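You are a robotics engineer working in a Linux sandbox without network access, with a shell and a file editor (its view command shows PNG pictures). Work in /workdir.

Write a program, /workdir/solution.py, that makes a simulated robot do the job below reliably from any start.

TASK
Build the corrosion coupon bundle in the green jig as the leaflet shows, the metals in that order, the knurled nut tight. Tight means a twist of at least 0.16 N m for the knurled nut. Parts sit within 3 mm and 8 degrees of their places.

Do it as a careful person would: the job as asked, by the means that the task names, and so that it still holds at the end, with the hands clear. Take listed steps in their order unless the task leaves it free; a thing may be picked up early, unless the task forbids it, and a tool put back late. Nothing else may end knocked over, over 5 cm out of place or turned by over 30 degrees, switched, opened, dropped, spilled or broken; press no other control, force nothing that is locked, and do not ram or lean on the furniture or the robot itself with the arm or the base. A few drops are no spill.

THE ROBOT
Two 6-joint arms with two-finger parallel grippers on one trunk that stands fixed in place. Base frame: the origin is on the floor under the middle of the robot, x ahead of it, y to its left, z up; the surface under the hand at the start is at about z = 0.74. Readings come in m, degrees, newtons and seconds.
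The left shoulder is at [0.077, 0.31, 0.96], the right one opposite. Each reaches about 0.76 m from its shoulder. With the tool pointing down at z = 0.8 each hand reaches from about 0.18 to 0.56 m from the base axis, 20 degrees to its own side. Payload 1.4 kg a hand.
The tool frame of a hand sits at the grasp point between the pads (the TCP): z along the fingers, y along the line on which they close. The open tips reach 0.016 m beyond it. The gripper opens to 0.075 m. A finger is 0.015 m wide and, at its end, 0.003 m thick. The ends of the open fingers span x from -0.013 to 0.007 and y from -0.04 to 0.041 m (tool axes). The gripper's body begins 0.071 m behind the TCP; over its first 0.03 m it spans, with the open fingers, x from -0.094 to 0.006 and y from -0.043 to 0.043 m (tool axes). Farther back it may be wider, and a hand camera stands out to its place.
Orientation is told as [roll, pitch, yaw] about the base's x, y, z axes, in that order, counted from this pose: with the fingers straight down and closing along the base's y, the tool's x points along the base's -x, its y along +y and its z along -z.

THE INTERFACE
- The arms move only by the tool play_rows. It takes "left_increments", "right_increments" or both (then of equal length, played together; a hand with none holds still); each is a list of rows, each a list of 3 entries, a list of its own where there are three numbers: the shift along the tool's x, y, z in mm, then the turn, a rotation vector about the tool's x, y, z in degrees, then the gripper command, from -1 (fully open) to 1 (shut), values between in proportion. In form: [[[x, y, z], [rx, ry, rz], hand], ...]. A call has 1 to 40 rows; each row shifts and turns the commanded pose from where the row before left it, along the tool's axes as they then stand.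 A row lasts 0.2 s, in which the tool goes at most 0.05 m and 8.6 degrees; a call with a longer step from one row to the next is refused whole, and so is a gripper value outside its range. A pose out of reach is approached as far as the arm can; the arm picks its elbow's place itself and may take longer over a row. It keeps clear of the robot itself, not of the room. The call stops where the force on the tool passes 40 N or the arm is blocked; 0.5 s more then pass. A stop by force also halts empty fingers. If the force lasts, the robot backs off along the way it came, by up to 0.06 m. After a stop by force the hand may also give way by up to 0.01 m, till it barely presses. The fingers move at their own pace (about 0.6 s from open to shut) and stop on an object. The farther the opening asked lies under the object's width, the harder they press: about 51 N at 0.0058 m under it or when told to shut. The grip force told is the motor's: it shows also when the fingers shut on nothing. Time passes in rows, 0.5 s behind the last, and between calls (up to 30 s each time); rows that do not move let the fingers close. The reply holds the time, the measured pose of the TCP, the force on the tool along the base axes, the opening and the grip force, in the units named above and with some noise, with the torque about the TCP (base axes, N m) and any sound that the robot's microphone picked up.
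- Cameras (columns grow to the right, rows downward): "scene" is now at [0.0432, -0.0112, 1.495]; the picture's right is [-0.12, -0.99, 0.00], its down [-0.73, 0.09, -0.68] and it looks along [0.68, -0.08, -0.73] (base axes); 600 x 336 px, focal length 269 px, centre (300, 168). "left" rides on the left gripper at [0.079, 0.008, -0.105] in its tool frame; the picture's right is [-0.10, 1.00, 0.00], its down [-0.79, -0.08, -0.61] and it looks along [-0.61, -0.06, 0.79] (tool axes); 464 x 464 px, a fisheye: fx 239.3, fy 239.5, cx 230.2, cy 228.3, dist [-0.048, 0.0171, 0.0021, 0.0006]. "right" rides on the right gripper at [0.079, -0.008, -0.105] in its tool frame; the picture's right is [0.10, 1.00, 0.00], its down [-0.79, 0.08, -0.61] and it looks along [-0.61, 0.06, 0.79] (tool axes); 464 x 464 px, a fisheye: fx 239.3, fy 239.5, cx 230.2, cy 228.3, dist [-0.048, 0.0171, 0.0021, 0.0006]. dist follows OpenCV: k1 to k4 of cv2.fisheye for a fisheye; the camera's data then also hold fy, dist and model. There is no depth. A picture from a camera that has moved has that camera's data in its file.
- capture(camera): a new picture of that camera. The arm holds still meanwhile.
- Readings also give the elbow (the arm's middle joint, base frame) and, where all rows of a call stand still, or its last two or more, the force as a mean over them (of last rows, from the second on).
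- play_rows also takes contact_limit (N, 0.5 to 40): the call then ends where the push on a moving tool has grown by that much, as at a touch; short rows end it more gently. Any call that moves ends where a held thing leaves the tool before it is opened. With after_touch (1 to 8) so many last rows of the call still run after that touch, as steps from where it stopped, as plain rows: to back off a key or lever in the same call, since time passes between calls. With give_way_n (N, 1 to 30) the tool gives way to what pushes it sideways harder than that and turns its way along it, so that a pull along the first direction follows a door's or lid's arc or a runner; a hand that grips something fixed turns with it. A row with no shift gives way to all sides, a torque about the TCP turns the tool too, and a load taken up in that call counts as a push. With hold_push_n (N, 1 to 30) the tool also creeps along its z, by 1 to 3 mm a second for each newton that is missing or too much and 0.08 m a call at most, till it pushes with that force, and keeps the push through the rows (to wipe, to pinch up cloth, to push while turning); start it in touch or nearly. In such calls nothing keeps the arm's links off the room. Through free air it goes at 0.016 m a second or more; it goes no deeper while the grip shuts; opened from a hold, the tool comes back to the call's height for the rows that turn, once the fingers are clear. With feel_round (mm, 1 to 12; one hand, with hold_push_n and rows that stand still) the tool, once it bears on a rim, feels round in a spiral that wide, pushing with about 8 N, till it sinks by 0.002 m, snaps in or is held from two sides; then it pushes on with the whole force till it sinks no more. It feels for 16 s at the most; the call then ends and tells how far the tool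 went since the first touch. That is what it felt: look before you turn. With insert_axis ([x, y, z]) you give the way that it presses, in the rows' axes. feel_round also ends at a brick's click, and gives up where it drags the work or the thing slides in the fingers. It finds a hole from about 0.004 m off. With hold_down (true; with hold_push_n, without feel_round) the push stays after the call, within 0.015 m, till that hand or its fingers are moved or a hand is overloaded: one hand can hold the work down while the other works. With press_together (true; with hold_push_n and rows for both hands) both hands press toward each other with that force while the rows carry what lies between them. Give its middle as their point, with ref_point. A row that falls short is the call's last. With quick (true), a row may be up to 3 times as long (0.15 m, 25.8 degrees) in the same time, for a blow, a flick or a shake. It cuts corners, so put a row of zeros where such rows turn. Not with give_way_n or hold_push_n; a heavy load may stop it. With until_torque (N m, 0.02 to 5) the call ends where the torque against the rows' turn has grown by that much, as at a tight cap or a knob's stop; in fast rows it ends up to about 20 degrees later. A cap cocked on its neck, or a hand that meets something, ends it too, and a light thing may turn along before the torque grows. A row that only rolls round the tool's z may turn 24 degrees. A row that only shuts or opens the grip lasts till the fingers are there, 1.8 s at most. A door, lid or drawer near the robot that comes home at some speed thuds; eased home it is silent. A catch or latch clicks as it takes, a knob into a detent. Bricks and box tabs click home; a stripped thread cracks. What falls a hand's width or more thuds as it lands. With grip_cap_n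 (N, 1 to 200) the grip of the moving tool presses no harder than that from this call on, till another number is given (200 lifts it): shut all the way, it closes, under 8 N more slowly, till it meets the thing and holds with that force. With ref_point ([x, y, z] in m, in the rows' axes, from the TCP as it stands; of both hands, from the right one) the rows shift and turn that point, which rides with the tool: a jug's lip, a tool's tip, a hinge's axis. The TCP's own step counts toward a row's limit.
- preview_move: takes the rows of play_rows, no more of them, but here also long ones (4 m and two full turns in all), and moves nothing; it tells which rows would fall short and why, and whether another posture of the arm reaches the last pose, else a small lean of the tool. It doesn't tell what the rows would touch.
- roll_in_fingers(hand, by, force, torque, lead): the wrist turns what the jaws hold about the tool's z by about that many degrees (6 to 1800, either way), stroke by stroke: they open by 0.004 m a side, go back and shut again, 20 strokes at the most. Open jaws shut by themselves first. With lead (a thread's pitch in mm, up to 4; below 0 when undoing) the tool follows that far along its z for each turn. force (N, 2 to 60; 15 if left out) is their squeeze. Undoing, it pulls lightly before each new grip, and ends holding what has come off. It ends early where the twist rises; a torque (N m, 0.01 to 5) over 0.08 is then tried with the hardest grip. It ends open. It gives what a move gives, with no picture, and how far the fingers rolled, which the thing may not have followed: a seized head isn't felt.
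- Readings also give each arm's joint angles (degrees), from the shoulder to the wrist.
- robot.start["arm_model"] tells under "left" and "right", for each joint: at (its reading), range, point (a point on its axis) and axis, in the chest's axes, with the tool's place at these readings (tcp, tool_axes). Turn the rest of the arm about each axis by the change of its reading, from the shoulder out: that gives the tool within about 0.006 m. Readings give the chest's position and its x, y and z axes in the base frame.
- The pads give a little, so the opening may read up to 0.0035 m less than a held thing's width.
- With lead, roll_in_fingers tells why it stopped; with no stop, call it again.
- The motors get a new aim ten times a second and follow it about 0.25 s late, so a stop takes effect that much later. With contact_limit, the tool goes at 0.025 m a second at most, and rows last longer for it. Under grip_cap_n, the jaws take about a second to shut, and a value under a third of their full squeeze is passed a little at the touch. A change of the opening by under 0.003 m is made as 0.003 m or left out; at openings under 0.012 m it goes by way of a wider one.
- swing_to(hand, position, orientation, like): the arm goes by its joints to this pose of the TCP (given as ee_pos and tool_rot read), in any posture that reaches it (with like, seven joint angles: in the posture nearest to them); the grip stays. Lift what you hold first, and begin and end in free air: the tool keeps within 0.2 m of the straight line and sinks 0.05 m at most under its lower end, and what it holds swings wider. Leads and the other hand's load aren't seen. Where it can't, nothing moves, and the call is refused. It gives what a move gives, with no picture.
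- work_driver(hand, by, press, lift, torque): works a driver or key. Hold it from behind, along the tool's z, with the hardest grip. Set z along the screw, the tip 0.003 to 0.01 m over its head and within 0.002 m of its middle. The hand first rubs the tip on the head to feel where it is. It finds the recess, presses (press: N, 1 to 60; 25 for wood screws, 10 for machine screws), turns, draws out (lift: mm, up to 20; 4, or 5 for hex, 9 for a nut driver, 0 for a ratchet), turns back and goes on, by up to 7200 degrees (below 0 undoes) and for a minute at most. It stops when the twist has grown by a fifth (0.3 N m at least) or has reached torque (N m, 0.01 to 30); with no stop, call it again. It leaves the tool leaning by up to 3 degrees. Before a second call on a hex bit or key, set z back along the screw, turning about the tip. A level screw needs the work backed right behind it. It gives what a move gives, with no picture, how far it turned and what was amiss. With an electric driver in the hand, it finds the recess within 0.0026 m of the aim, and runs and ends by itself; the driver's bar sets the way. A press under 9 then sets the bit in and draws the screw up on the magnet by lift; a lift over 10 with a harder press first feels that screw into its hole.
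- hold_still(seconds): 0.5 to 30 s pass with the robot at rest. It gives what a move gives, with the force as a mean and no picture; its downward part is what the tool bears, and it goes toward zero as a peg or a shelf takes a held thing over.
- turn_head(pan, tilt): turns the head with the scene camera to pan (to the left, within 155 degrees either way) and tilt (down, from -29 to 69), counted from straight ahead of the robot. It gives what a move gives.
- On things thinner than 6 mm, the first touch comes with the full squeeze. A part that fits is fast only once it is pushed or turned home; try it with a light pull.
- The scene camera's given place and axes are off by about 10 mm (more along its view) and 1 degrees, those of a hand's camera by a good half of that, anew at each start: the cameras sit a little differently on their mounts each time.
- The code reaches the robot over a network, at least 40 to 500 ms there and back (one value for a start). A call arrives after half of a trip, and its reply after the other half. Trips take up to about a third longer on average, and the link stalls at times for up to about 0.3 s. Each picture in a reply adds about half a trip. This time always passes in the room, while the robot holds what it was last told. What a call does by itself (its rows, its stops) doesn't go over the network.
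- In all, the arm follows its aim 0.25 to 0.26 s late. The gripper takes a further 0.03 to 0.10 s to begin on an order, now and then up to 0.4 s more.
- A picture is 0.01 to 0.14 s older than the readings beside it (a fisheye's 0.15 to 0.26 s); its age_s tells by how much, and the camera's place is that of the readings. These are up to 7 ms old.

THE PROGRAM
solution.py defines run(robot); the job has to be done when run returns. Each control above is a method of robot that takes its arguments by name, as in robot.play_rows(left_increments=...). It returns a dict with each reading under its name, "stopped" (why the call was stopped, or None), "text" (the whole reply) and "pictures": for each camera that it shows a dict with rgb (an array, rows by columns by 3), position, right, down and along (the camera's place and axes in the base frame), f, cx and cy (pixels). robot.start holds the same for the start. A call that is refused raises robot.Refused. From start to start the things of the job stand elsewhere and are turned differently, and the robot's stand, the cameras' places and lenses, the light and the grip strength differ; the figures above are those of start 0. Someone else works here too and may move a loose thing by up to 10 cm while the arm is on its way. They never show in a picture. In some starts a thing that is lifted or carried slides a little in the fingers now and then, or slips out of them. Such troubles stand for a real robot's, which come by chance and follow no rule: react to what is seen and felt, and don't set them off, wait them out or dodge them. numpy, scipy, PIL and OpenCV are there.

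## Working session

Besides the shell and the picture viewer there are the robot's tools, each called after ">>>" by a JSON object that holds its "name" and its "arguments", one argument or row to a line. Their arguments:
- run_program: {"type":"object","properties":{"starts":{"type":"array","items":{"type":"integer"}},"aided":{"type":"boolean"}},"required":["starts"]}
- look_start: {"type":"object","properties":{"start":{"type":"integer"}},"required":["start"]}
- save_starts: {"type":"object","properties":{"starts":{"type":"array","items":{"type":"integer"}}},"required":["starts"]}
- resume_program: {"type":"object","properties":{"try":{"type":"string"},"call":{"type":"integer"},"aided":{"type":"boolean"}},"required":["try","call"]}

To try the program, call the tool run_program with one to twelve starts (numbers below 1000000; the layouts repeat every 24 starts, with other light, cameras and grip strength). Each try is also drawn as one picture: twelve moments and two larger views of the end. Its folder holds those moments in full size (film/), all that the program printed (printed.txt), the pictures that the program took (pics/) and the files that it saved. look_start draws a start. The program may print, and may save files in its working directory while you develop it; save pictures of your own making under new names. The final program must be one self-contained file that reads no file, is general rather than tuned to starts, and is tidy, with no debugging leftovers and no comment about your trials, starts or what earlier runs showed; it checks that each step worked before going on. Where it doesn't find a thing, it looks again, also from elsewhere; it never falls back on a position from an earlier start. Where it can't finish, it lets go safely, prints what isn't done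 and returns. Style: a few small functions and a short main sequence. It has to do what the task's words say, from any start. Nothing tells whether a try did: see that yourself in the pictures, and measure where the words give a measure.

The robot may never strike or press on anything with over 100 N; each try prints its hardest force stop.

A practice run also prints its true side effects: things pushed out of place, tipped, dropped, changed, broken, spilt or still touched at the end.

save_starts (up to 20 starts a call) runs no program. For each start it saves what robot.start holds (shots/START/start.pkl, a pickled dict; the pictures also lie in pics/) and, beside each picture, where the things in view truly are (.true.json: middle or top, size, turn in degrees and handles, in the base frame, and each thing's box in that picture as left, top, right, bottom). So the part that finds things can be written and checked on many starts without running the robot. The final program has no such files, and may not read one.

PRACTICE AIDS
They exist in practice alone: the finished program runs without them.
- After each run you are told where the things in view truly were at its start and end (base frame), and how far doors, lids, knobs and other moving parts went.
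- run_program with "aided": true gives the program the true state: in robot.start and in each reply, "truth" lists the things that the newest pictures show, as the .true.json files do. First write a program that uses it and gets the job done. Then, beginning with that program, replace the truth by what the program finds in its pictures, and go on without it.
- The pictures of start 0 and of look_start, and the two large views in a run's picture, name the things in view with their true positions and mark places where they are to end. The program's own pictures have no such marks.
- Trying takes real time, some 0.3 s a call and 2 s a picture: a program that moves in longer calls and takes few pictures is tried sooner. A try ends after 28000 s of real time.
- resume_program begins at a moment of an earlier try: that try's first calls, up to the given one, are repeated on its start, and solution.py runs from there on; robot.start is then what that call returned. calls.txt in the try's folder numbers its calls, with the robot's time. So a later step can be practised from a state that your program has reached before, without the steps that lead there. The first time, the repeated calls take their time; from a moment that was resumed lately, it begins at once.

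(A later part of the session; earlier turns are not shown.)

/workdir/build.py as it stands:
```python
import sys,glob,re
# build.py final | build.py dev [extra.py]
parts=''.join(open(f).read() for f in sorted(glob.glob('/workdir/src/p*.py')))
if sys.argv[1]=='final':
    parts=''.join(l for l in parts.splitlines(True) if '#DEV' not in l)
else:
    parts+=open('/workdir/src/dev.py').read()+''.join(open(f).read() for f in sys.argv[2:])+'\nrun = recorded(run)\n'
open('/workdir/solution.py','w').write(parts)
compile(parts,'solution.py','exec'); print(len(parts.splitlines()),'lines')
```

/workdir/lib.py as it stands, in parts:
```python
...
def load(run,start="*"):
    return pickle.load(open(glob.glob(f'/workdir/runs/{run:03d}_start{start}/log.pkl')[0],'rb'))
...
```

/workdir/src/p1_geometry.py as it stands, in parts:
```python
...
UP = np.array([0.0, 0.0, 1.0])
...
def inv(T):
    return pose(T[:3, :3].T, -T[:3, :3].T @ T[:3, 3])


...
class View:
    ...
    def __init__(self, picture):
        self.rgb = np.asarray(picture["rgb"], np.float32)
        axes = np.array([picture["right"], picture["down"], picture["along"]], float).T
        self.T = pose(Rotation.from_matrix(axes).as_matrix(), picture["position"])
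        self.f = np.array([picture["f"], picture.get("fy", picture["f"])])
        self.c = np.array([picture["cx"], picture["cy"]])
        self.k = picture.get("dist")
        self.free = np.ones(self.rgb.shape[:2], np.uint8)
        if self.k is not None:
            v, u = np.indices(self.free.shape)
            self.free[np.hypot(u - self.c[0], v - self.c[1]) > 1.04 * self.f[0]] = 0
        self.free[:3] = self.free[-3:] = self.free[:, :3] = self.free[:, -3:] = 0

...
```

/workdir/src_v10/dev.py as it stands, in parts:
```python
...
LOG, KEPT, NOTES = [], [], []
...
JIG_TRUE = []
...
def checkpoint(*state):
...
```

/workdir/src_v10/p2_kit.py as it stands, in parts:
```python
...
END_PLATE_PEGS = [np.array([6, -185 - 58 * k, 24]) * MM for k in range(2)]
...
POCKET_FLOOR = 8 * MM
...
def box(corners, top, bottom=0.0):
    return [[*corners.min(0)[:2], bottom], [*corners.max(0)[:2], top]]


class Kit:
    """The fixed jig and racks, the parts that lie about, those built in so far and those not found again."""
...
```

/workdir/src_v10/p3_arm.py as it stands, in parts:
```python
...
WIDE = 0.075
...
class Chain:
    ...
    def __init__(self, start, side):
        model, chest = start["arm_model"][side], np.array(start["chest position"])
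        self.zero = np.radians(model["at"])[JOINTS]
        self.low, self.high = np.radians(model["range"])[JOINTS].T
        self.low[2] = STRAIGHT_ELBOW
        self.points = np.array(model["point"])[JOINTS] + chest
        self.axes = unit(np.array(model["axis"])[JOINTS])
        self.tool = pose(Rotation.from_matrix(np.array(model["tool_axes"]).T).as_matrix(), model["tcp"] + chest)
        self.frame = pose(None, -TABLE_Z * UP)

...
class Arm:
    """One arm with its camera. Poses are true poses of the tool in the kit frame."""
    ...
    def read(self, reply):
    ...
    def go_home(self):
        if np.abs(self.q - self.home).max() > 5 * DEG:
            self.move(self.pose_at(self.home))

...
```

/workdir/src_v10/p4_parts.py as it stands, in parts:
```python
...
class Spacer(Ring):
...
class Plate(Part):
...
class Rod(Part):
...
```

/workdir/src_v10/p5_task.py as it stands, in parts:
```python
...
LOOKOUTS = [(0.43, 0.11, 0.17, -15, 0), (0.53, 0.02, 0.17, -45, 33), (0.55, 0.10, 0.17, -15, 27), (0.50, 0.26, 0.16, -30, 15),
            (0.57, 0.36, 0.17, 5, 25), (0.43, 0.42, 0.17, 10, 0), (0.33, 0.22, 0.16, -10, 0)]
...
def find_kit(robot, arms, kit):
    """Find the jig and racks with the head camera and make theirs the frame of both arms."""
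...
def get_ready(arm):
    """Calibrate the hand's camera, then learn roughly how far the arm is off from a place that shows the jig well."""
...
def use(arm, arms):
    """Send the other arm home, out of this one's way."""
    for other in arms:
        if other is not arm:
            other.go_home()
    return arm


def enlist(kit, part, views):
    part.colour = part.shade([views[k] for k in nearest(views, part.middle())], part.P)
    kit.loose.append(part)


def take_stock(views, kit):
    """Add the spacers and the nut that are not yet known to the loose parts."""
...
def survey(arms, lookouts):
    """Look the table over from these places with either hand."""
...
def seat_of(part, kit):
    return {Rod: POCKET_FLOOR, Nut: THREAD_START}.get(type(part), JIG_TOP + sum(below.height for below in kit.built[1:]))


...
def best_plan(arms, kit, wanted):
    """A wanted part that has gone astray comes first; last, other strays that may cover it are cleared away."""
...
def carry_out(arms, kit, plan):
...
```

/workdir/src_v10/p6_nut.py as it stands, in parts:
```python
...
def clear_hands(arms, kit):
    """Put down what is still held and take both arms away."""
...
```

View /workdir/runs/035_start184/film.png

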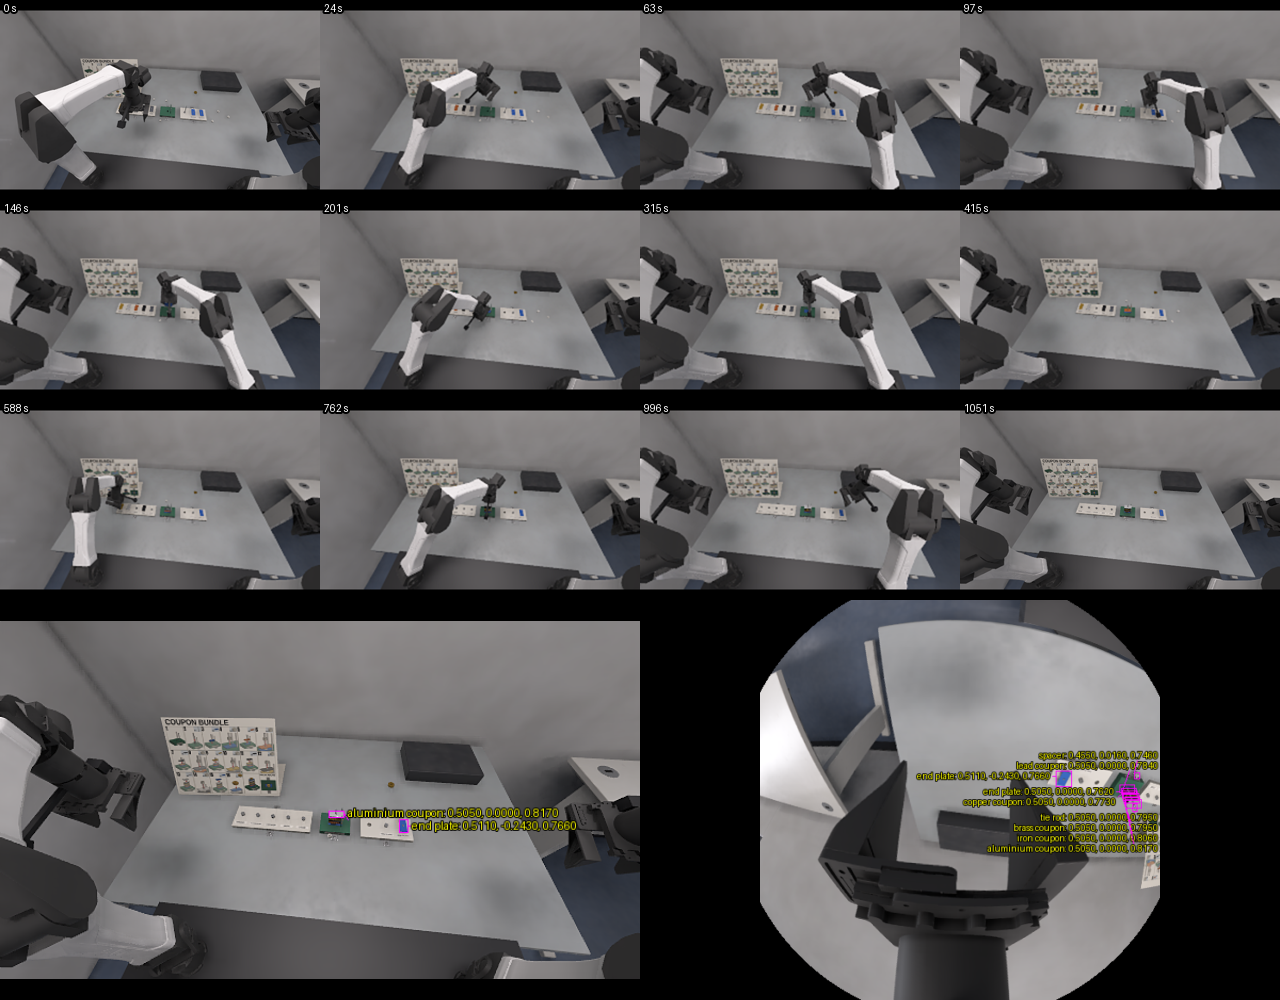

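View /workdir/runs/035_start188/film.png

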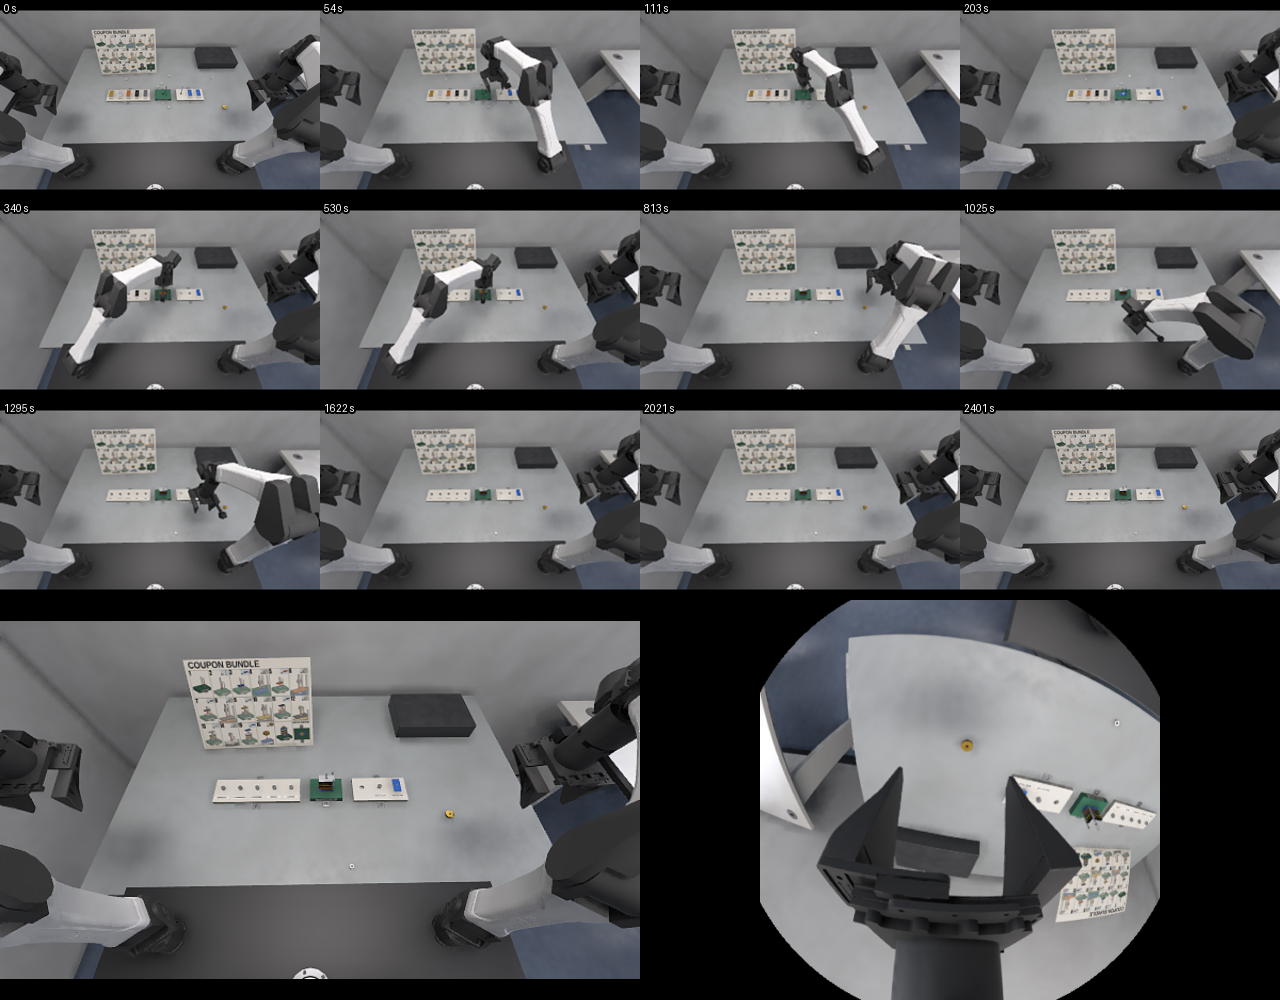

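```bash
cd /workdir && cat > fp.py <<'E'
# fp.py RUN_START a:b cols scale [box]: sheet of a final run's pictures
import sys,glob,json,cv2,numpy as np
d='runs/'+sys.argv[1].replace('_','_start'); fs=sorted(glob.glob(d+'/pics/*.png'))
if len(sys.argv)==2:
    for f in fs:
        j=json.load(open(f[:-3]+'json')); p=np.array(j['position']); a=np.array(j['along'])
        print(f.split('/')[-1][:-4].replace('_left','L').replace('_right','R'),'%d,%d,%d'%tuple(p*1000-[0,0,740]),end=' | ')
    sys.exit()
s=sys.argv[2]; ns=range(*map(int,s.split(':'))) if ':' in s else list(map(int,s.split(',')))
cols,sc=int(sys.argv[3]),float(sys.argv[4]); box=list(map(int,sys.argv[5].split(','))) if len(sys.argv)>5 else [0,0,464,464]
ims=[]
for f in fs:
    n=int(f.split('/')[-1].split('_')[0])
    if n in ns and 'scene' not in f:
        im=cv2.resize(cv2.imread(f)[box[1]:box[3],box[0]:box[2]],None,fx=sc,fy=sc,interpolation=cv2.INTER_CUBIC if sc>1 else cv2.INTER_AREA)
        cv2.putText(im,f.split('/')[-1][:-4],(4,14),0,0.5,(0,255,255),1); ims.append(im)
while len(ims)%cols: ims.append(ims[0]*0)
cv2.imwrite('v/a.png',np.vstack([np.hstack(ims[i:i+cols]) for i in range(0,len(ims),cols)]))
E
python fp.py 035_184; echo; echo; python fp.py 035_188 | cut -c1-6000
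```

```text
000L 220,156,359 | 000R 177,-466,360 | 000_scene 38,9,747 | 007L 182,301,236 | 009L 182,301,236 | 012L 355,137,275 | 014L 357,134,274 | 017L 445,107,212 | 019L 442,133,228 | 022L 422,313,239 | 024L 458,356,232 | 027L 358,411,272 | 029L 255,243,264 | 035R 180,-297,236 | 037R 181,-297,236 | 040R 354,-138,274 | 042R 358,-146,278 | 045R 449,-124,214 | 047R 441,-147,229 | 050R 419,-324,240 | 052R 449,-366,236 | 055R 347,-418,277 | 057R 253,-250,269 | 060R 405,-167,214 | 062R 403,-165,177 | 065R 406,-166,178 | 068R 404,-167,161 | 072R 397,-43,202 | 074R 398,-44,185 | 083R 401,-42,198 | 086R 527,-302,159 | 088R 526,-299,109 | 092R 526,-300,100 | 095R 390,-17,207 | 098R 388,-12,189 | 100R 389,-12,186 | 102R 390,-11,179 | 105R 387,-13,184 | 107R 387,-13,184 | 118R 390,-11,188 | 122L 335,113,139 | 124L 336,111,96 | 127L 334,109,97 | 129L 335,108,95 | 133L 335,107,86 | 140L 359,136,270 | 142L 450,107,215 | 144L 442,133,226 | 147L 422,315,238 | 149L 460,355,229 | 151L 359,413,270 | 153L 256,243,263 | 157R 358,-149,279 | 159R 455,-122,216 | 161R 443,-147,225 | 164R 417,-324,244 | 166R 449,-364,237 | 168R 347,-416,278 | 170R 254,-247,268 | 173R 393,-416,135 | 175R 395,-414,92 | 179R 394,-413,80 | 182R 390,-15,208 | 185R 390,-13,188 | 187R 390,-12,190 | 189R 389,-12,187 | 197R 389,-11,190 | 201L 519,347,160 | 203L 522,347,115 | 205L 519,347,115 | 208L 518,348,107 | 212L 387,8,210 | 214L 388,7,190 | 216L 389,6,191 | 225L 392,4,198 | 229R 345,-328,131 | 231R 346,-326,90 | 235R 347,-325,81 | 238R 392,-14,207 | 240R 391,-12,190 | 243R 390,-13,188 | 251R 392,-12,193 | 254L 521,231,161 | 257L 521,232,114 | 260L 520,231,106 | 263L 388,10,209 | 265L 388,7,191 | 267L 388,7,191 | 277L 390,6,201 | 281R 434,-353,133 | 283R 434,-353,91 | 285R 434,-352,92 | 290R 434,-352,81 | 293R 393,-16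,211 | 295R 391,-15,185 | 298R 387,-14,189 | 300R 388,-12,192 | 307R 390,-12,197 | 310L 500,232,161 | 312L 501,234,113 | 315L 501,233,114 | 318L 500,234,105 | 321L 388,8,210 | 323L 389,7,190 | 325L 387,7,189 | 327L 388,7,194 | 334L 389,6,199 | 337L 504,154,126 | 339L 500,154,83 | 341L 503,155,85 | 346L 501,154,73 | 349L 379,7,198 | 351L 381,6,184 | 353L 382,5,180 | 362L 383,5,182 | 364L 519,294,159 | 366L 520,290,112 | 369L 520,290,105 | 372L 387,12,207 | 374L 389,6,192 | 376L 388,8,187 | 378L 387,7,188 | 389L 391,5,198 | 391L 505,84,112 | 393L 507,85,71 | 397L 508,83,61 | 401L 374,5,186 | 403L 376,4,169 | 405L 378,5,167 | 407L 378,7,169 | 414L 377,3,171 | 416L 519,410,158 | 418L 522,403,111 | 420L 520,407,113 | 423L 520,406,105 | 426L 389,8,209 | 429L 389,6,188 | 437L 390,4,199 | 439L 360,132,271 | 442L 451,108,215 | 444L 444,134,228 | 446L 422,315,236 | 448L 459,354,229 | 450L 358,411,268 | 452L 256,242,263 | 454L 504,222,183 | 456L 490,428,186 | 458L 295,497,243 | 461R 359,-146,280 | 463R 451,-120,211 | 465R 442,-147,229 | 467R 414,-323,241 | 470R 447,-362,234 | 472R 347,-416,277 | 474R 252,-247,268 | 476R 496,-237,184 | 478R 473,-437,189 | 480R 279,-497,252 | 484L 354,136,277 | 486L 450,108,214 | 488L 443,133,226 | 490L 421,313,236 | 492L 458,353,229 | 494L 357,409,269 | 496L 254,241,263 | 498L 502,221,182 | 500L 489,427,183 | 502L 292,495,242 | 505R 358,-146,280 | 507R 450,-121,213 | 509R 439,-148,228 | 512R 415,-323,243 | 514R 448,-363,235 | 516R 346,-415,279 | 518R 253,-247,271 | 520R 498,-233,188 | 522R 474,-435,187 | 524R 277,-496,250 | 

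000L 182,464,356 | 000R 179,-468,380 | 000_scene 30,-1,738 | 006L 183,300,233 | 008L 184,301,233 | 011L 357,137,272 | 013L 344,127,272 | 016L 437,96,212 | 018L 429,128,225 | 021L 408,303,238 | 023L 438,349,233 | 026L 336,401,270 | 028L 241,229,263 | 034R 181,-301,235 | 036R 181,-301,235 | 039R 354,-137,275 | 041R 324,-156,270 | 044R 417,-132,215 | 046R 410,-154,229 | 049R 386,-336,237 | 051R 427,-383,234 | 054R 324,-437,268 | 056R 225,-260,259 | 059R 410,-201,231 | 061R 410,-199,193 | 065R 411,-200,177 | 069R 402,-76,218 | 071R 405,-72,200 | 074R 405,-70,202 | 076R 405,-71,202 | 084R 406,-71,222 | 087R 503,-338,177 | 089R 504,-338,132 | 093R 505,-338,122 | 096R 396,-48,225 | 099R 397,-44,206 | 1011L 343,128,277 | 1013L 440,99,212 | 1015L 429,128,225 | 1017L 406,305,236 | 1019L 438,348,231 | 101R 398,-44,209 | 1021L 334,399,272 | 1023L 240,233,264 | 1026R 326,-157,272 | 1028R 416,-127,214 | 1030R 413,-153,225 | 1032R 384,-337,235 | 1034R 426,-380,230 | 1036R 323,-436,268 | 1038R 220,-260,260 | 1042L 450,-25,170 | 1046L 344,125,272 | 1048L 441,96,210 | 1050L 428,128,220 | 1052L 408,303,238 | 1054L 438,348,233 | 1056L 336,399,271 | 1058L 240,229,264 | 1061R 322,-156,273 | 1063R 415,-127,216 | 1065R 412,-153,228 | 1067R 383,-338,234 | 1069R 425,-380,230 | 1071R 324,-437,268 | 1073R 222,-260,259 | 1075R 157,-184,151 | 1077R 154,-181,122 | 108R 399,-44,217 | 1094L 344,126,275 | 1096L 442,99,214 | 1098L 430,127,227 | 1100L 407,304,236 | 1102L 437,345,231 | 1104L 336,400,271 | 1106L 241,230,265 | 1109R 318,-155,272 | 1111R 414,-127,217 | 1113R 409,-153,229 | 1115R 385,-337,236 | 1117R 427,-379,230 | 1119R 322,-435,268 | 111R 317,-133,152 | 1121R 219,-259,260 | 1124L 433,147,161 | 1126L 436,144,120 | 1128L 435,142,118 | 1135L 344,125,273 | 1137L 441,100,213 | 1139L 431,126,227 |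 113R 316,-132,111 | 1141L 407,303,237 | 1143L 438,347,231 | 1146L 336,400,272 | 1148L 239,230,263 | 1151R 323,-155,272 | 1153R 415,-128,215 | 1155R 412,-155,228 | 1157R 384,-339,235 | 1159R 426,-383,231 | 1161R 322,-438,267 | 1163R 220,-259,259 | 1166L 508,297,211 | 1168L 510,294,172 | 116R 317,-132,104 | 1170L 511,293,173 | 1180L 342,126,272 | 1182L 441,99,213 | 1184L 430,126,225 | 1186L 408,305,234 | 1188L 438,347,229 | 1190L 335,399,270 | 1192L 241,229,263 | 1195R 323,-156,272 | 1197R 414,-129,215 | 1200R 412,-156,228 | 1202R 385,-340,235 | 1204R 425,-384,232 | 1206R 322,-437,267 | 1208R 223,-262,258 | 120R 399,-45,229 | 122R 400,-44,218 | 124R 400,-43,218 | 134R 401,-42,218 | 138L 529,312,138 | 140L 534,309,92 | 143L 528,309,91 | 146L 530,308,82 | 149L 386,-27,193 | 152L 387,-28,169 | 154L 383,-29,172 | 156L 383,-30,174 | 166L 386,-31,181 | 170R 528,-405,116 | 172R 539,-407,78 | 174R 536,-405,80 | 181R 536,-406,67 | 184R 372,-48,191 | 186R 373,-46,174 | 189R 370,-45,177 | 196R 372,-43,180 | 200L 533,204,129 | 202L 531,197,82 | 204L 533,196,83 | 207L 531,195,77 | 211L 382,-27,183 | 213L 381,-27,165 | 215L 380,-28,163 | 225L 383,-30,172 | 229R 520,-132,121 | 231R 520,-132,77 | 233R 519,-129,79 | 236R 519,-128,69 | 239R 374,-47,195 | 241R 373,-45,178 | 244R 371,-47,178 | 246R 372,-45,179 | 253R 372,-45,184 | 257L 493,173,135 | 259L 493,171,87 | 262L 495,172,78 | 265L 379,-30,181 | 267L 379,-30,162 | 269L 379,-31,162 | 278L 383,-33,171 | 280L 535,242,112 | 283L 536,238,73 | 287L 536,237,67 | 290L 397,4,189 | 292L 396,0,174 | 294L 397,1,179 | 296L 398,0,179 | 304L 398,0,178 | 306L 529,258,127 | 308L 529,252,80 | 310L 529,253,85 | 313L 530,253,77 | 316L 380,-26,185 | 319L 379,-29,166 | 321L 380,-29,165 | 328L 383,-31,173 | 332R 453,-10,129 | 334R 454,-10,84 | 336R 451,-7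,86 | 341R 449,-7,76 | 344R 374,-51,197 | 346R 372,-47,184 | 348R 373,-45,183 | 356R 375,-43,187 | 359L 529,375,127 | 361L 528,370,81 | 363L 529,368,85 | 366L 531,369,75 | 369L 381,-25,180 | 372L 381,-28,164 | 374L 382,-29,159 | 376L 381,-29,165 | 385L 383,-31,171 | 389R 554,-145,100 | 391R 556,-141,53 | 393R 554,-140,59 | 398R 556,-137,51 | 406L 346,127,272 | 408L 446,102,204 | 410L 432,125,221 | 412L 409,304,235 | 414L 440,347,229 | 416L 338,398,268 | 418L 243,227,262 | 421R 325,-157,273 | 423R 415,-132,215 | 425R 412,-155,228 | 427R 385,-340,238 | 430R 426,-383,234 | 432R 324,-438,268 | 434R 223,-260,261 | 436R 155,-184,151 | 438R 155,-184,122 | 440R 156,-180,122 | 456L 347,127,274 | 458L 444,99,212 | 460L 432,127,225 | 462L 410,302,236 | 464L 441,347,231 | 466L 336,400,268 | 468L 241,228,263 | 471R 322,-154,280 | 473R 415,-127,223 | 475R 414,-150,232 | 477R 385,-335,239 | 479R 428,-379,234 | 482R 322,-434,270 | 484R 223,-259,261 | 486R 154,-182,151 | 488R 155,-181,123 | 504L 347,125,273 | 506L 445,98,211 | 509L 431,127,224 | 511L 407,303,236 | 513L 438,347,230 | 515L 335,399,270 | 517L 242,230,263 | 520R 321,-154,274 | 522R 411,-126,216 | 524R 410,-152,229 | 526R 382,-336,237 | 528R 423,-379,230 | 530R 322,-435,268 | 532R 221,-260,262 | 535R 155,-182,152 | 537R 154,-181,122 | 553L 347,124,274 | 555L 439,98,211 | 557L 429,127,227 | 559L 406,303,235 | 561L 437,347,231 | 563L 336,400,270 | 565L 240,229,265 | 569R 318,-154,272 | 571R 412,-127,216 | 573R 409,-153,227 | 575R 383,-337,235 | 577R 426,-380,233 | 579R 322,-437,268 | 581R 221,-261,259 | 584R 153,-181,153 | 586R 153,-180,123 | 601L 343,129,276 | 603L 441,99,215 | 605L 429,126,227 | 607L 405,304,236 | 609L 437,346,232 | 611L 335,399,270 | 613L 240,230,266 | 616R 323,-154,278 | 619R 415,-127,218 | 621R 412,-153,233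 | 623R 384,-338,238 | 625R 427,-380,233 | 627R 322,-437,269 | 629R 224,-257,264 | 632L 471,244,161 | 635L 475,241,124 | 637L 474,239,121 | 647L 345,125,272 | 649L 440,98,211 | 651L 428,126,223 | 653L 405,303,236 | 655L 437,346,229 | 657L 335,401,271 | 659L 240,229,265 | 662R 322,-153,274 | 664R 417,-126,218 | 666R 412,-152,230 | 668R 388,-338,237 | 670R 427,-379,232 | 672R 324,-435,268 | 674R 224,-258,260 | 678L 472,242,161 | 680L 475,238,122 | 691L 344,126,274 | 693L 441,96,213 | 695L 430,126,224 | 697L 406,303,234 | 699L 438,347,230 | 701L 336,400,270 | 703L 241,229,263 | 706R 327,-154,27
```

```bash
cd /workdir && python fp.py 035_184 122,124,127,129,133,140,157,461 4 2.2 130,100,330,300 && cp v/a.png v/b.png && python fp.py 035_188 389,391,393,398,434,436,438,440 4 2.2 130,100,330,300; sed -n '105,132p' runs/035_start184/calls.txt | tr '\n' ';'; echo; sed -n '360,425p' runs/035_start188/calls.txt | tr '\n' ';'
```

```text
105 204.9 s capture;106 206.5 s play_rows;107 207.5 s play_rows;108 208.5 s play_rows;109 208.6 s capture;110 210.4 s play_rows;111 213.3 s play_rows;112 214.3 s play_rows;113 215.5 s play_rows;114 218.1 s play_rows;115 218.2 s capture;116 221.3 s play_rows;117 221.4 s capture;118 223.7 s play_rows;119 223.8 s capture;120 226.8 s play_rows;121 226.9 s capture;122 230.0 s play_rows;123 230.1 s capture;124 233.2 s play_rows;125 233.3 s capture;126 236.6 s play_rows;127 236.7 s capture;128 240.6 s play_rows;129 245.0 s play_rows;130 245.1 s capture;131 248.2 s play_rows;132 248.2 s capture;
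360 691.9 s play_rows;361 692.0 s capture;362 695.0 s play_rows;363 695.1 s capture;364 697.3 s play_rows;365 697.4 s capture;366 700.4 s play_rows;367 700.5 s capture;368 703.5 s play_rows;369 703.5 s capture;370 706.6 s play_rows;371 706.6 s capture;372 709.7 s play_rows;373 709.8 s capture;374 713.6 s play_rows;375 718.0 s play_rows;376 718.1 s capture;377 721.1 s play_rows;378 721.2 s capture;379 723.8 s play_rows;380 723.9 s capture;381 726.9 s play_rows;382 727.0 s capture;383 730.0 s play_rows;384 730.1 s capture;385 733.1 s play_rows;386 733.2 s capture;387 736.3 s play_rows;388 736.3 s capture;389 744.7 s play_rows;390 744.8 s capture;391 747.4 s play_rows;392 747.4 s capture;393 750.0 s play_rows;394 750.0 s capture;395 751.4 s play_rows;396 752.2 s play_rows;397 753.0 s play_rows;398 753.8 s play_rows;399 754.5 s play_rows;400 755.3 s play_rows;401 756.0 s play_rows;402 756.8 s play_rows;403 757.8 s play_rows;404 758.8 s play_rows;405 759.5 s play_rows;406 761.9 s play_rows;407 766.9 s play_rows;408 771.5 s play_rows;409 771.5 s capture;410 774.6 s play_rows;411 774.6 s capture;412 777.1 s play_rows;413 777.1 s capture;414 780.2 s play_rows;415 780.3 s capture;416 783.3 s play_rows;417 783.4 s capture;418 786.4 s play_rows;419 786.5 s capture;420 789.5 s play_rows;421 789.6 s capture;422 793.4 s play_rows;423 798.2 s play_rows;424 798.3 s capture;425 801.3 s play_rows;
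```

View /workdir/v/b.png

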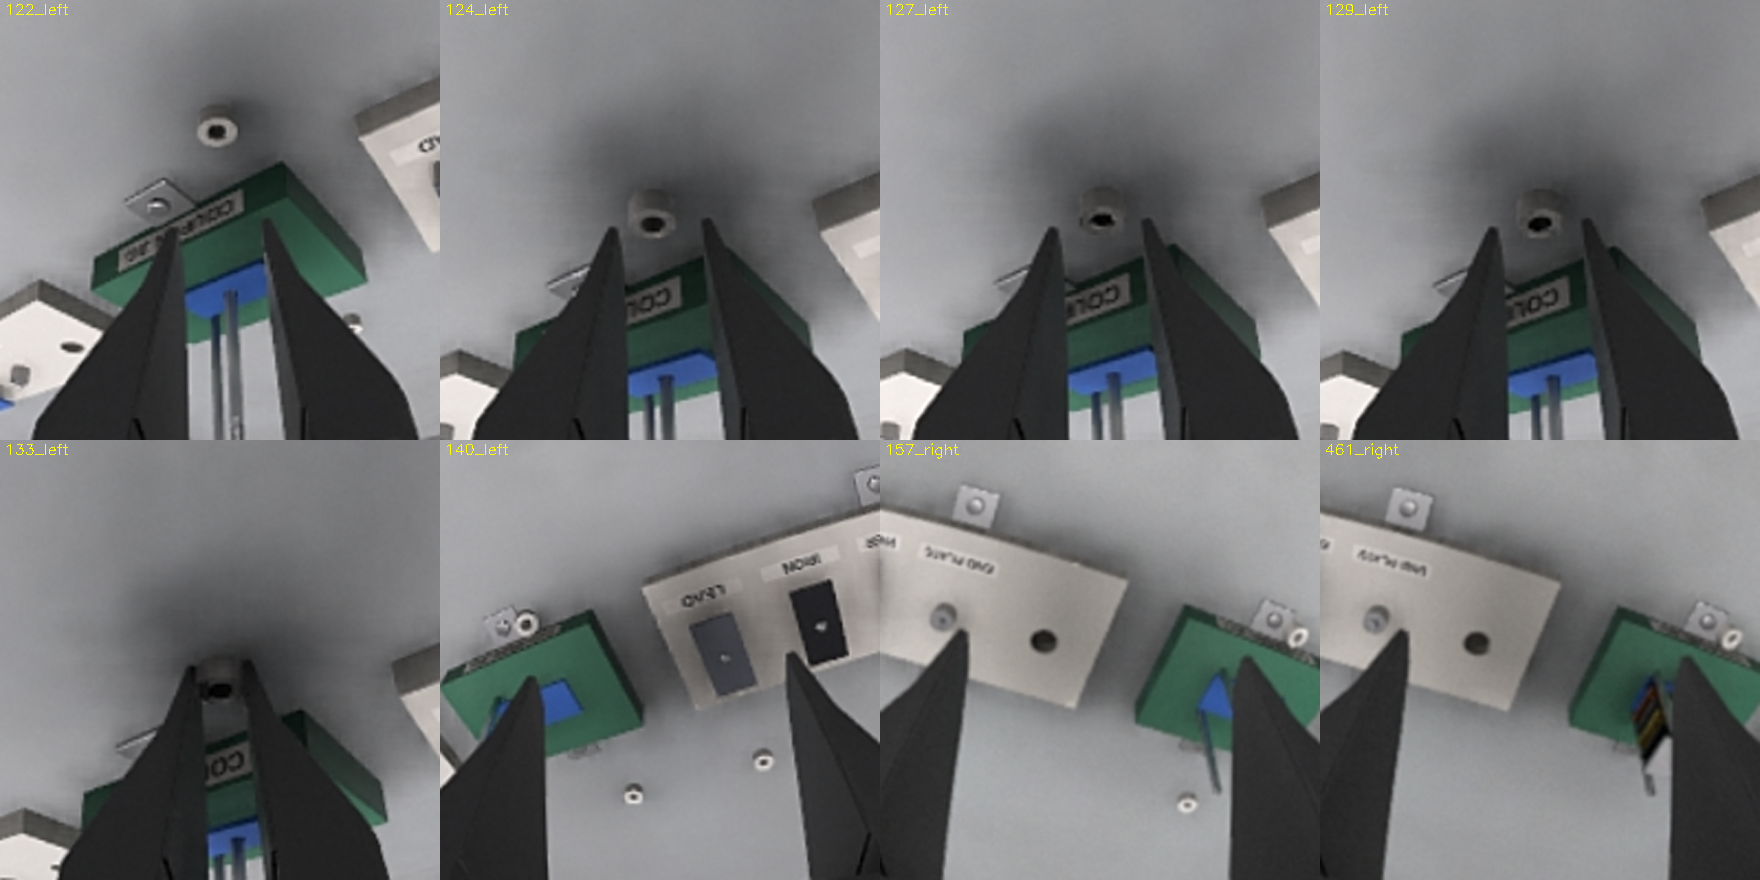

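View /workdir/v/a.png

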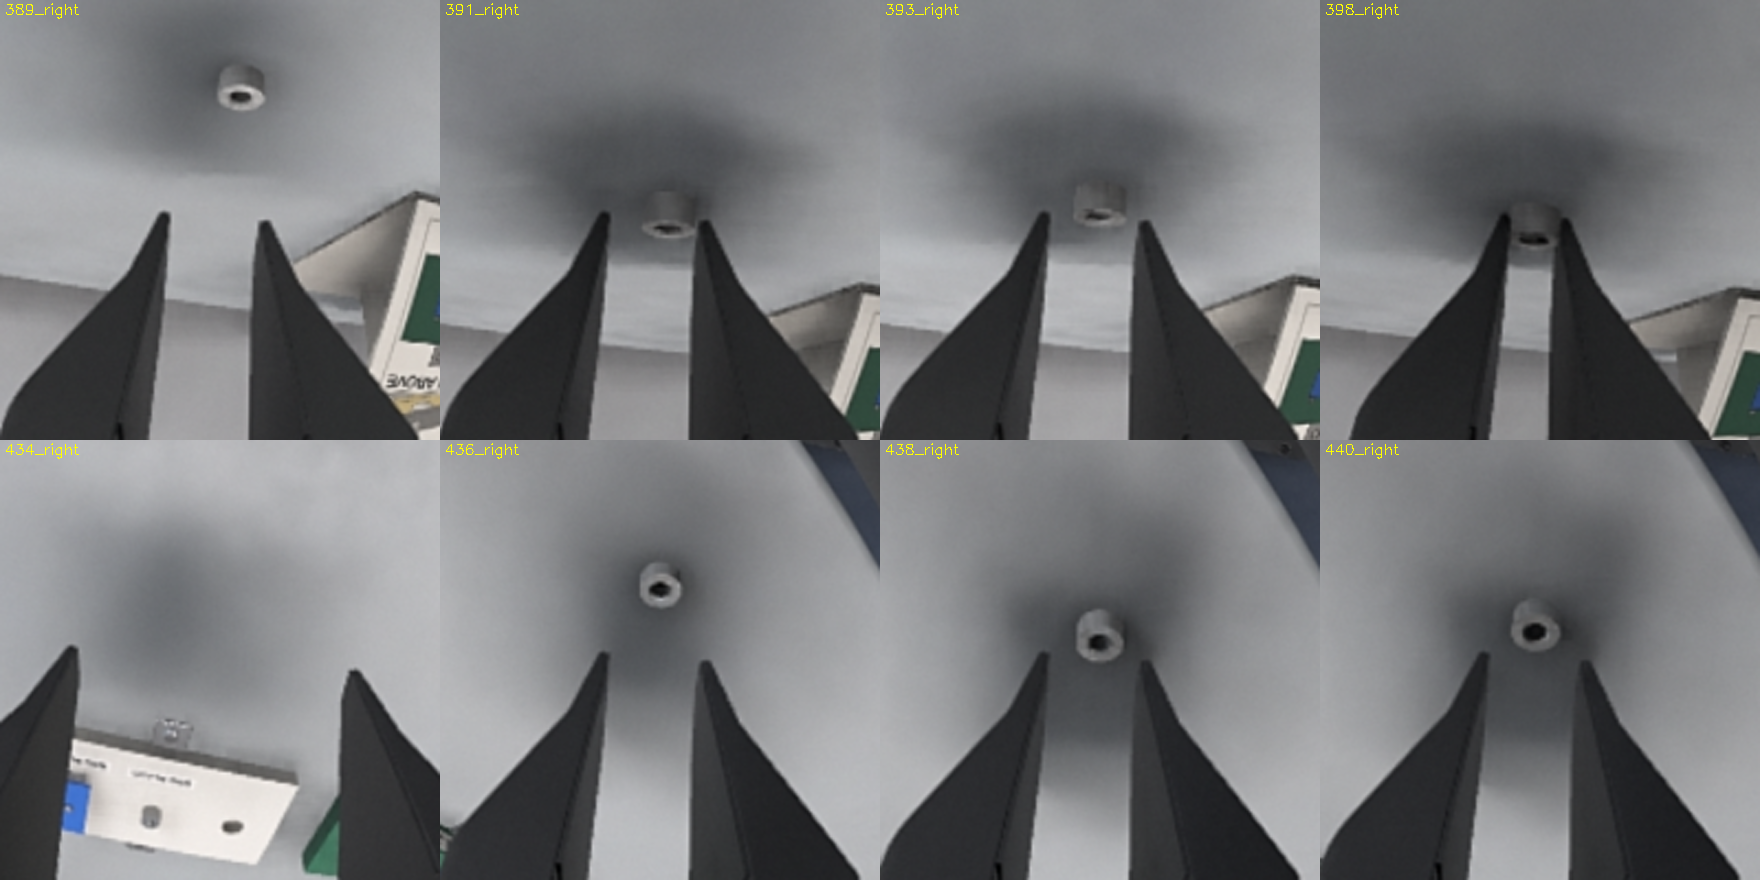

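```bash
cd /workdir && cat mkres.py cont.py; cat d4.py | head -40; cat inject.py | head -60; ls
```

```text
import sys,base64,glob,subprocess,pickle
# mkres.py extra.py  RUN_START:CALL ... ; embeds checkpoints, chosen by the robot's time
cps={}
for a in sys.argv[2:]:
    run,call=a.split(':'); r,s=run.split('_')
    d=f'runs/{int(r):03d}_start{s}'
    log=pickle.load(open(d+'/log.pkl','rb'))[0]
    t=[l[2]['t'] for l in log[:int(call)+1] if 't' in l[2]][-1]
    cps[t]=base64.b64encode(open(f'{d}/cp_{call}.pkl','rb').read()).decode()
open('/tmp/cps.py','w').write('\nCPS=%r\n'%cps+'''
def resumed(robot):
    import base64
    r = robot.hold_still(seconds=0.5)
    t = min(CPS, key=lambda t: abs(t - r["t"]))
    open("cp_in.pkl", "wb").write(base64.b64decode(CPS[t]))
    state = restore("cp_in.pkl", robot)
    for arm in state[0]: arm.read(r)
    return state
''')
subprocess.run(['python','build.py','dev','/tmp/cps.py',sys.argv[1]])

def run(robot):
    arms, kit, steps, wanted = resumed(robot)
    fit_part(arms, kit, wanted)
    clear_hands(arms, kit)
    print("\n".join(n[:150] for n in NOTES if n.split()[1] in ("DRAW", "FERRY", "PLAN", "hover", "bears", "drawn", "now", "gripped", "SEATED", "GONE", "BROKEN")))
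# plans for all rings of all layouts, in the order in which the job would take them
from lib import *
import sys,time,copy
best=pickle.load(open('firstcp.pkl','rb'))
def one(k):
    arms,kit,steps,w=restore(best[k][0],None); out=[]; t=time.time()
    for wanted in steps:
        for n in range(5):
            plan=best_plan(arms,kit,wanted)
            if plan is None: out.append('NONE %s %s'%(wanted.name,[np.round(p.P[:2,3]/MM) for p in kit.loose if wanted in (p,type(p))])); break
            part=plan.part; lean=np.degrees(np.arccos(-plan.T[2,2]))
            if plan.pull is not None:
                out.append('DRAW %s %s %s l%.0f c%.0f %.0f'%(part.name[:3],np.round(part.P[:2,3]/MM),plan.arm.side[0],lean,plan.cost,np.linalg.norm(plan.pull)/MM)); part.P=shifted(part.P,plan.pull)
            elif plan.yaw is None:
                if isinstance(part,Ring): out.append('ferry %s %s %s l%.0f c%.0f'%(part.name[:3],np.round(part.P[:2,3]/MM),plan.arm.side[0],lean,plan.cost))
                part.P=upright(free_middle(arms[0],kit),np.pi if isinstance(part,Plate) else 0)
            else:
                kit.loose.remove(part); part.P=upright(UP*seat_of(part,kit),0); kit.built.append(part); break
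    return '%d %.0fs '%(k,time.time()-t)+' | '.join(out)
if __name__=='__main__':
    from multiprocessing import Pool
    with Pool(2) as p:
        for r in p.imap(one,[int(a) for a in sys.argv[1:]] or sorted(best)): print(r,flush=True)
DEV_NUT = False
_play, _fit_part = Arm.play, fit_part
INJ = dict(rnd=None, armed=False)


def play_with_drop(self, aims, step=0.035, rest=0, **options):
    if INJ["armed"] and self.held and step == 0.035 and len(aims) > 3:
        INJ["armed"] = False
        full = self.rows(aims, step)
        k = int(INJ["rnd"].integers(2, max(3, len(full) - 3)))
        full = full[:k + 2]
        self.read(self.robot.play_rows(**{self.side + "_increments": [r if i < k else [r[0], r[1], -1.0] for i, (_, r) in enumerate(full)]}))
        self.aim = self.q.copy() if self.reply["stopped"] else full[-1][0]
        note("INJECT", self.held.name, self.T[:3, 3] / MM)
        raise Mislaid("dropped")
    return _play(self, aims, step, rest, **options)


def fit_part(arms, kit, wanted):
    if INJ["rnd"] is None:
        INJ["rnd"] = np.random.default_rng(int(abs(arms[0].robot.start["left_ee_pos"][0]) * 1e4) + INJ_SEED)
    INJ["armed"] = INJ["rnd"].random() < (0.8 if wanted is Nut or isinstance(wanted, Rod) else 0.35)
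    try:
        _fit_part(arms, kit, wanted)
    except (Trouble, arms[0].robot.Refused) as t:
        note("FAILED", wanted.name, repr(t))
        if isinstance(wanted, Rod): raise Trouble("no rod")
        for a in arms:
            a.held = None
            a.set_opening(WIDE)
        kit.loose = [p for p in kit.loose if not p.astray or p.__setattr__("astray", False) is None]


Arm.play = play_with_drop
INJ_SEED = 0
__pycache__
ba.pkl
ba.py
build.py
c1.py
cam.py
cont.py
d1.py
d2.py
d3.py
d4.py
dc.py
de.py
de2.py
de3.py
drops.py
dropset.pkl
dropset.py
dv.py
dv2.py
dv3.py
e1.py
e2.py
e3.py
e4.py
e5.py
e6.py
ecommon.py
ed.py
ev.py
ex.py
far.py
feel_t.py
final_v1.py
fing.py
fing2.py
firstcp.pkl
fl0.py
fl1.pkl
fl1.py
fp.py
gaps.npy
hd
inject.py
kin.py
lag.pkl
lagdata.py
leaf.py
lean_t.py
lib.py
mk.py
mkholds.py
mkres.py
mont.py
n1.py
n2.py
n3.py
n4.py
ncommon.py
nonut.py
p1.py
p2.py
pics
q1.py
q2.py
reach.py
runs
seat.py
seats.pkl
shots
show.py
solution.py
src
src_v1
src_v10
src_v2
src_v3
src_v4
src_v5
src_v6
src_v7
src_v8
src_v9
st.py
st1.py
st2.py
start0
sv.py
t1.py
t10.py
t11.py
t12.py
t2.py
t3.py
t4.py
t5.py
t6.py
t7.py
t8.pkl
t8.py
t9.py
th.py
th2.py
th3.py
tp.py
tr.py
ts.py
ts2.py
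und.py
v
zoom.py
```

>>> {"name": "save_starts", "arguments": {
  "starts": [184,188]
}}

```text
shots/184: start.pkl, pics/000_scene.true.json, pics/000_right.true.json, pics/000_left.true.json
shots/188: start.pkl, pics/000_scene.true.json, pics/000_right.true.json, pics/000_left.true.json
```

```bash
cd /workdir && cat > mkfresh.py <<'E'
import sys,base64,subprocess,zlib
# mkfresh.py START BUILT extra.py: begin anew from a moment of a final run, with so many parts built in
s,n=sys.argv[1:3]
open('/tmp/cps.py','w').write('\nSTART=%r\nBUILT=%s\n'%(base64.b64encode(zlib.compress(open(f'shots/{s}/start.pkl','rb').read())).decode(),n)+'''
def resumed(robot):
    import base64, zlib
    r = robot.hold_still(seconds=0.5)
    robot.start = pickle.loads(zlib.decompress(base64.b64decode(START)))
    kit = Kit()
    arms = [Arm(robot, side, kit) for side in ("left", "right")]
    for arm in arms:
        arm.read(r); arm.aim = arm.q.copy(); arm.opening = WIDE
    for arm in arms: arm.go_home()
    find_kit(robot, arms, kit)
    kit.pegs = END_PLATE_PEGS[1:]
    JIG_TRUE.extend([0.505, round(inv(arms[0].chain.frame)[1, 3] / 0.05) * 0.05, 0.74])
    for k in range(BUILT):
        part = Rod(UP * POCKET_FLOOR) if k == 0 else (Plate if k % 2 else Spacer)(UP * seat_of(Spacer(UP), kit))
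        kit.built.append(part)
    views = kit.first_views
    for arm in arms:
        get_ready(use(arm, arms))
        views += survey([arm], LOOKOUTS)
    enlist(kit, Plate(END_PLATE_PEGS[1], np.pi / 2), views)
    take_stock(views, kit)
    checkpoint(arms, kit, [], Spacer)
    return arms, kit, [], Spacer
''')
subprocess.run(['python','build.py','dev','/tmp/cps.py',sys.argv[3]])
E
cat > once.py <<'E'

def run(robot):
    arms, kit, steps, wanted = resumed(robot)
    global search
    search = lambda *a: None
    plan = best_plan(arms, kit, wanted)
    if plan: carry_out(arms, kit, plan)
    clear_hands(arms, kit)
    print("\n".join(n[:150] for n in NOTES if n.split()[1] in ("stock", "DRAW", "FERRY", "PLAN", "hover", "bears", "drawn", "now", "gripped", "SEATED", "GONE", "BROKEN")))
E
python mkfresh.py 188 12 once.py
```

```text
1936 lines
```

>>> {"name": "resume_program", "arguments": {
  "try": "035_start188",
  "call": 388,
  "aided": true
}}

```text
start 188: the program ran to its end; ended at 851 s after 66 calls; force stops 0; side effects: none; picture: runs/037_start188/film.png
truly, at the start (base frame, m): tie rod middle [0.511, -0.175, 0.79], turned -90.0 degrees; end plate middle [0.511, -0.235, 0.766], turned 0.0 degrees; copper coupon middle [0.511, 0.185, 0.766], turned 0.0 degrees; lead coupon middle [0.511, 0.069, 0.766], turned 0.0 degrees; spacer middle [0.412, -0.087, 0.744], turned 164.0 degrees; brass coupon middle [0.511, 0.301, 0.766], turned 0.0 degrees; iron coupon middle [0.511, 0.127, 0.766], turned 0.0 degrees; aluminium coupon middle [0.511, 0.243, 0.766], turned 0.0 degrees; end plate middle [0.511, -0.293, 0.766], turned 0.0 degrees; knurled nut middle [0.403, -0.453, 0.746], turned -51.0 degrees
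truly, at the end (base frame, m): 
[45] stock knurled nut [-101.1 -403.4   -0.1] 0.82
[45] stock spacer [-267.7  -67.6    0.9] 0.79
[45] PLAN spacer [-267.7  -67.6    0.9] right 16 lean/yaw/end [12. 45.  0.] 14 True
[48] BROKEN OFF 1.9, 10.7, 89.6, 6.2]
right_elbow: [0.108, -0.2468, 1.2191]
right hand out of reach, approached as far as the arm can: row 10 (row 10:
[49] hover [ 4.5  0.4 12.5 -4.  -8.5 -3.8]
[50] BROKEN OFF 42.7, 10.2, 89.2, 6.5]
right_elbow: [0.106, -0.248, 1.2192]
right hand out of reach, approached as far as the arm can: row 8 (row 8: t
[51] hover [ 0.8  0.2 11.6  1.  -4.4 -0.6]
[52] BROKEN OFF  142.7, 10.2, 89.2, 6.5]
right_elbow: [0.106, -0.248, 1.2192]
right hand out of reach, approached as far as the arm can: row 3 (row 3:
[60] gripped 0.0 3.3 [-272.5  -70.2   23.8] [-270.4  -66.7    2.4]
calls 67 real s 105 cpu 18
```

```bash
cd /workdir && python - <<'E'
from lib import *
log,kept=load(37,188)
for n in (46,48,50,52,53,54,59):
    r=log[n][2]; print(n,log[n][0],r['right_ee_pos'],r['right_tool_rot'],r['right_joint angles'],r['text'][r['text'].find('right hand'):][:500] if 'right hand' in r['text'] else '')
s=pickle.load(open('shots/188/start.pkl','rb')); print(s['arm_model']['right']['range'])
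E
grep -n "^\[4[6-9]\]\|^\[5\|^\[60" runs/037_start188/notes.txt | cut -c1-200 | head -40
```

```text
46 play_rows [0.2312, -0.1048, 0.8076] [2.6, -15.5, 40.9] [47.1, 6.9, 0.0, 139.7, 17.8, 89.1, 6.0] 
48 play_rows [0.2307, -0.1032, 0.7844] [2.2, -16.0, 41.3] [47.7, 11.3, 0.0, 141.9, 10.7, 89.6, 6.2] right hand out of reach, approached as far as the arm can: row 10 (row 10: the arm would meet the robot's body; short by 0.003 m and 0.0 degrees)
right joints allow a turn about the tool's z of: [120.0, 0.0]
chest position: [-0.0001, 0.0001, 0.96]
chest axes: [[1.0, 0.0, 0.0], [0.0, 1.0, 0.0], [0.0, 0.0, 1.0]]
head pan, tilt: [-0.9, 58.3]
50 play_rows [0.2264, -0.1031, 0.7838] [2.6, -16.0, 41.4] [48.2, 10.8, 0.0, 142.7, 10.2, 89.2, 6.5] right hand out of reach, approached as far as the arm can: row 8 (row 8: the arm would meet the robot's body; short by 0.003 m and 0.0 degrees)
right joints allow a turn about the tool's z of: [120.0, -50.0]
chest position: [-0.0001, 0.0001, 0.96]
chest axes: [[1.0, 0.0, 0.0], [0.0, 1.0, 0.0], [0.0, 0.0, 1.0]]
head pan, tilt: [-0.9, 58.3]
52 play_rows [0.2263, -0.1032, 0.7837] [2.6, -16.0, 41.4] [48.2, 10.9, 0.0, 142.7, 10.2, 89.2, 6.5] right hand out of reach, approached as far as the arm can: row 3 (row 3: the arm would meet the robot's body; short by 0.003 m and 0.0 degrees)
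right joints allow a turn about the tool's z of: [120.0, 0.0]
chest position: [-0.0001, 0.0001, 0.96]
chest axes: [[1.0, 0.0, 0.0], [0.0, 1.0, 0.0], [0.0, 0.0, 1.0]]
head pan, tilt: [-0.9, 58.3]
53 play_rows [0.2263, -0.1032, 0.7836] [2.6, -16.0, 41.4] [48.2, 10.9, 0.0, 142.7, 10.2, 89.2, 6.5] 
54 play_rows [0.2263, -0.1033, 0.7836] [2.6, -16.0, 41.4] [48.2, 10.9, 0.0, 142.7, 10.2, 89.2, 6.5] 
59 play_rows [0.2261, -0.1034, 0.7835] [2.6, -16.0, 41.4] [48.2, 10.9, 0.0, 142.8, 10.2, 89.2, 6.5] 
[[-148.0, 173.0], [-88.0, 118.0], [0.0, 0.0], [2.0, 175.0], [-88.0, 88.0], [2.0, 178.0], [-118.0, 118.0]]
31:[47] fit spacer 0.88 [-1.1  1.3  0.5  0.  -0.  -0. ]
32:[47] fit spacer 0.86 [-0.2  0.1  0.4  0.  -0.   0. ]
33:[47] fit spacer 0.86 [ 0.   0.   0.4  0.  -0.   0. ]
34:[47] fit spacer 0.86 [-0.  -0.1  0.4  0.  -0.   0. ]
35:[48] BROKEN OFF 1.9, 10.7, 89.6, 6.2]
42:[49] fit spacer 0.83 [-1.1 -0.6  0.7  0.1  0.  -0. ]
43:[49] fit spacer 0.83 [-0.6 -0.5  0.8  0.1  0.  -0. ]
44:[49] fit spacer 0.82 [-0.8 -0.5  0.9  0.1  0.  -0. ]
45:[49] fit spacer 0.82 [-0.8 -0.5  1.   0.1  0.  -0. ]
46:[49] hover [ 4.5  0.4 12.5 -4.  -8.5 -3.8]
47:[50] BROKEN OFF 42.7, 10.2, 89.2, 6.5]
54:[51] fit spacer 0.82 [-0.4  0.4  0.1  0.  -0.  -0. ]
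55:[51] fit spacer 0.83 [ 0.   0.3  0.1  0.  -0.  -0. ]
56:[51] fit spacer 0.79 [-0.3 -0.4  0.9  0.1 -0.  -0. ]
57:[51] fit spacer 0.8 [-0.2 -0.3  0.7  0.1 -0.  -0. ]
58:[51] hover [ 0.8  0.2 11.6  1.  -4.4 -0.6]
59:[52] BROKEN OFF  142.7, 10.2, 89.2, 6.5]
66:[60] gripped 0.0 3.3 [-272.5  -70.2   23.8] [-270.4  -66.7    2.4]
```

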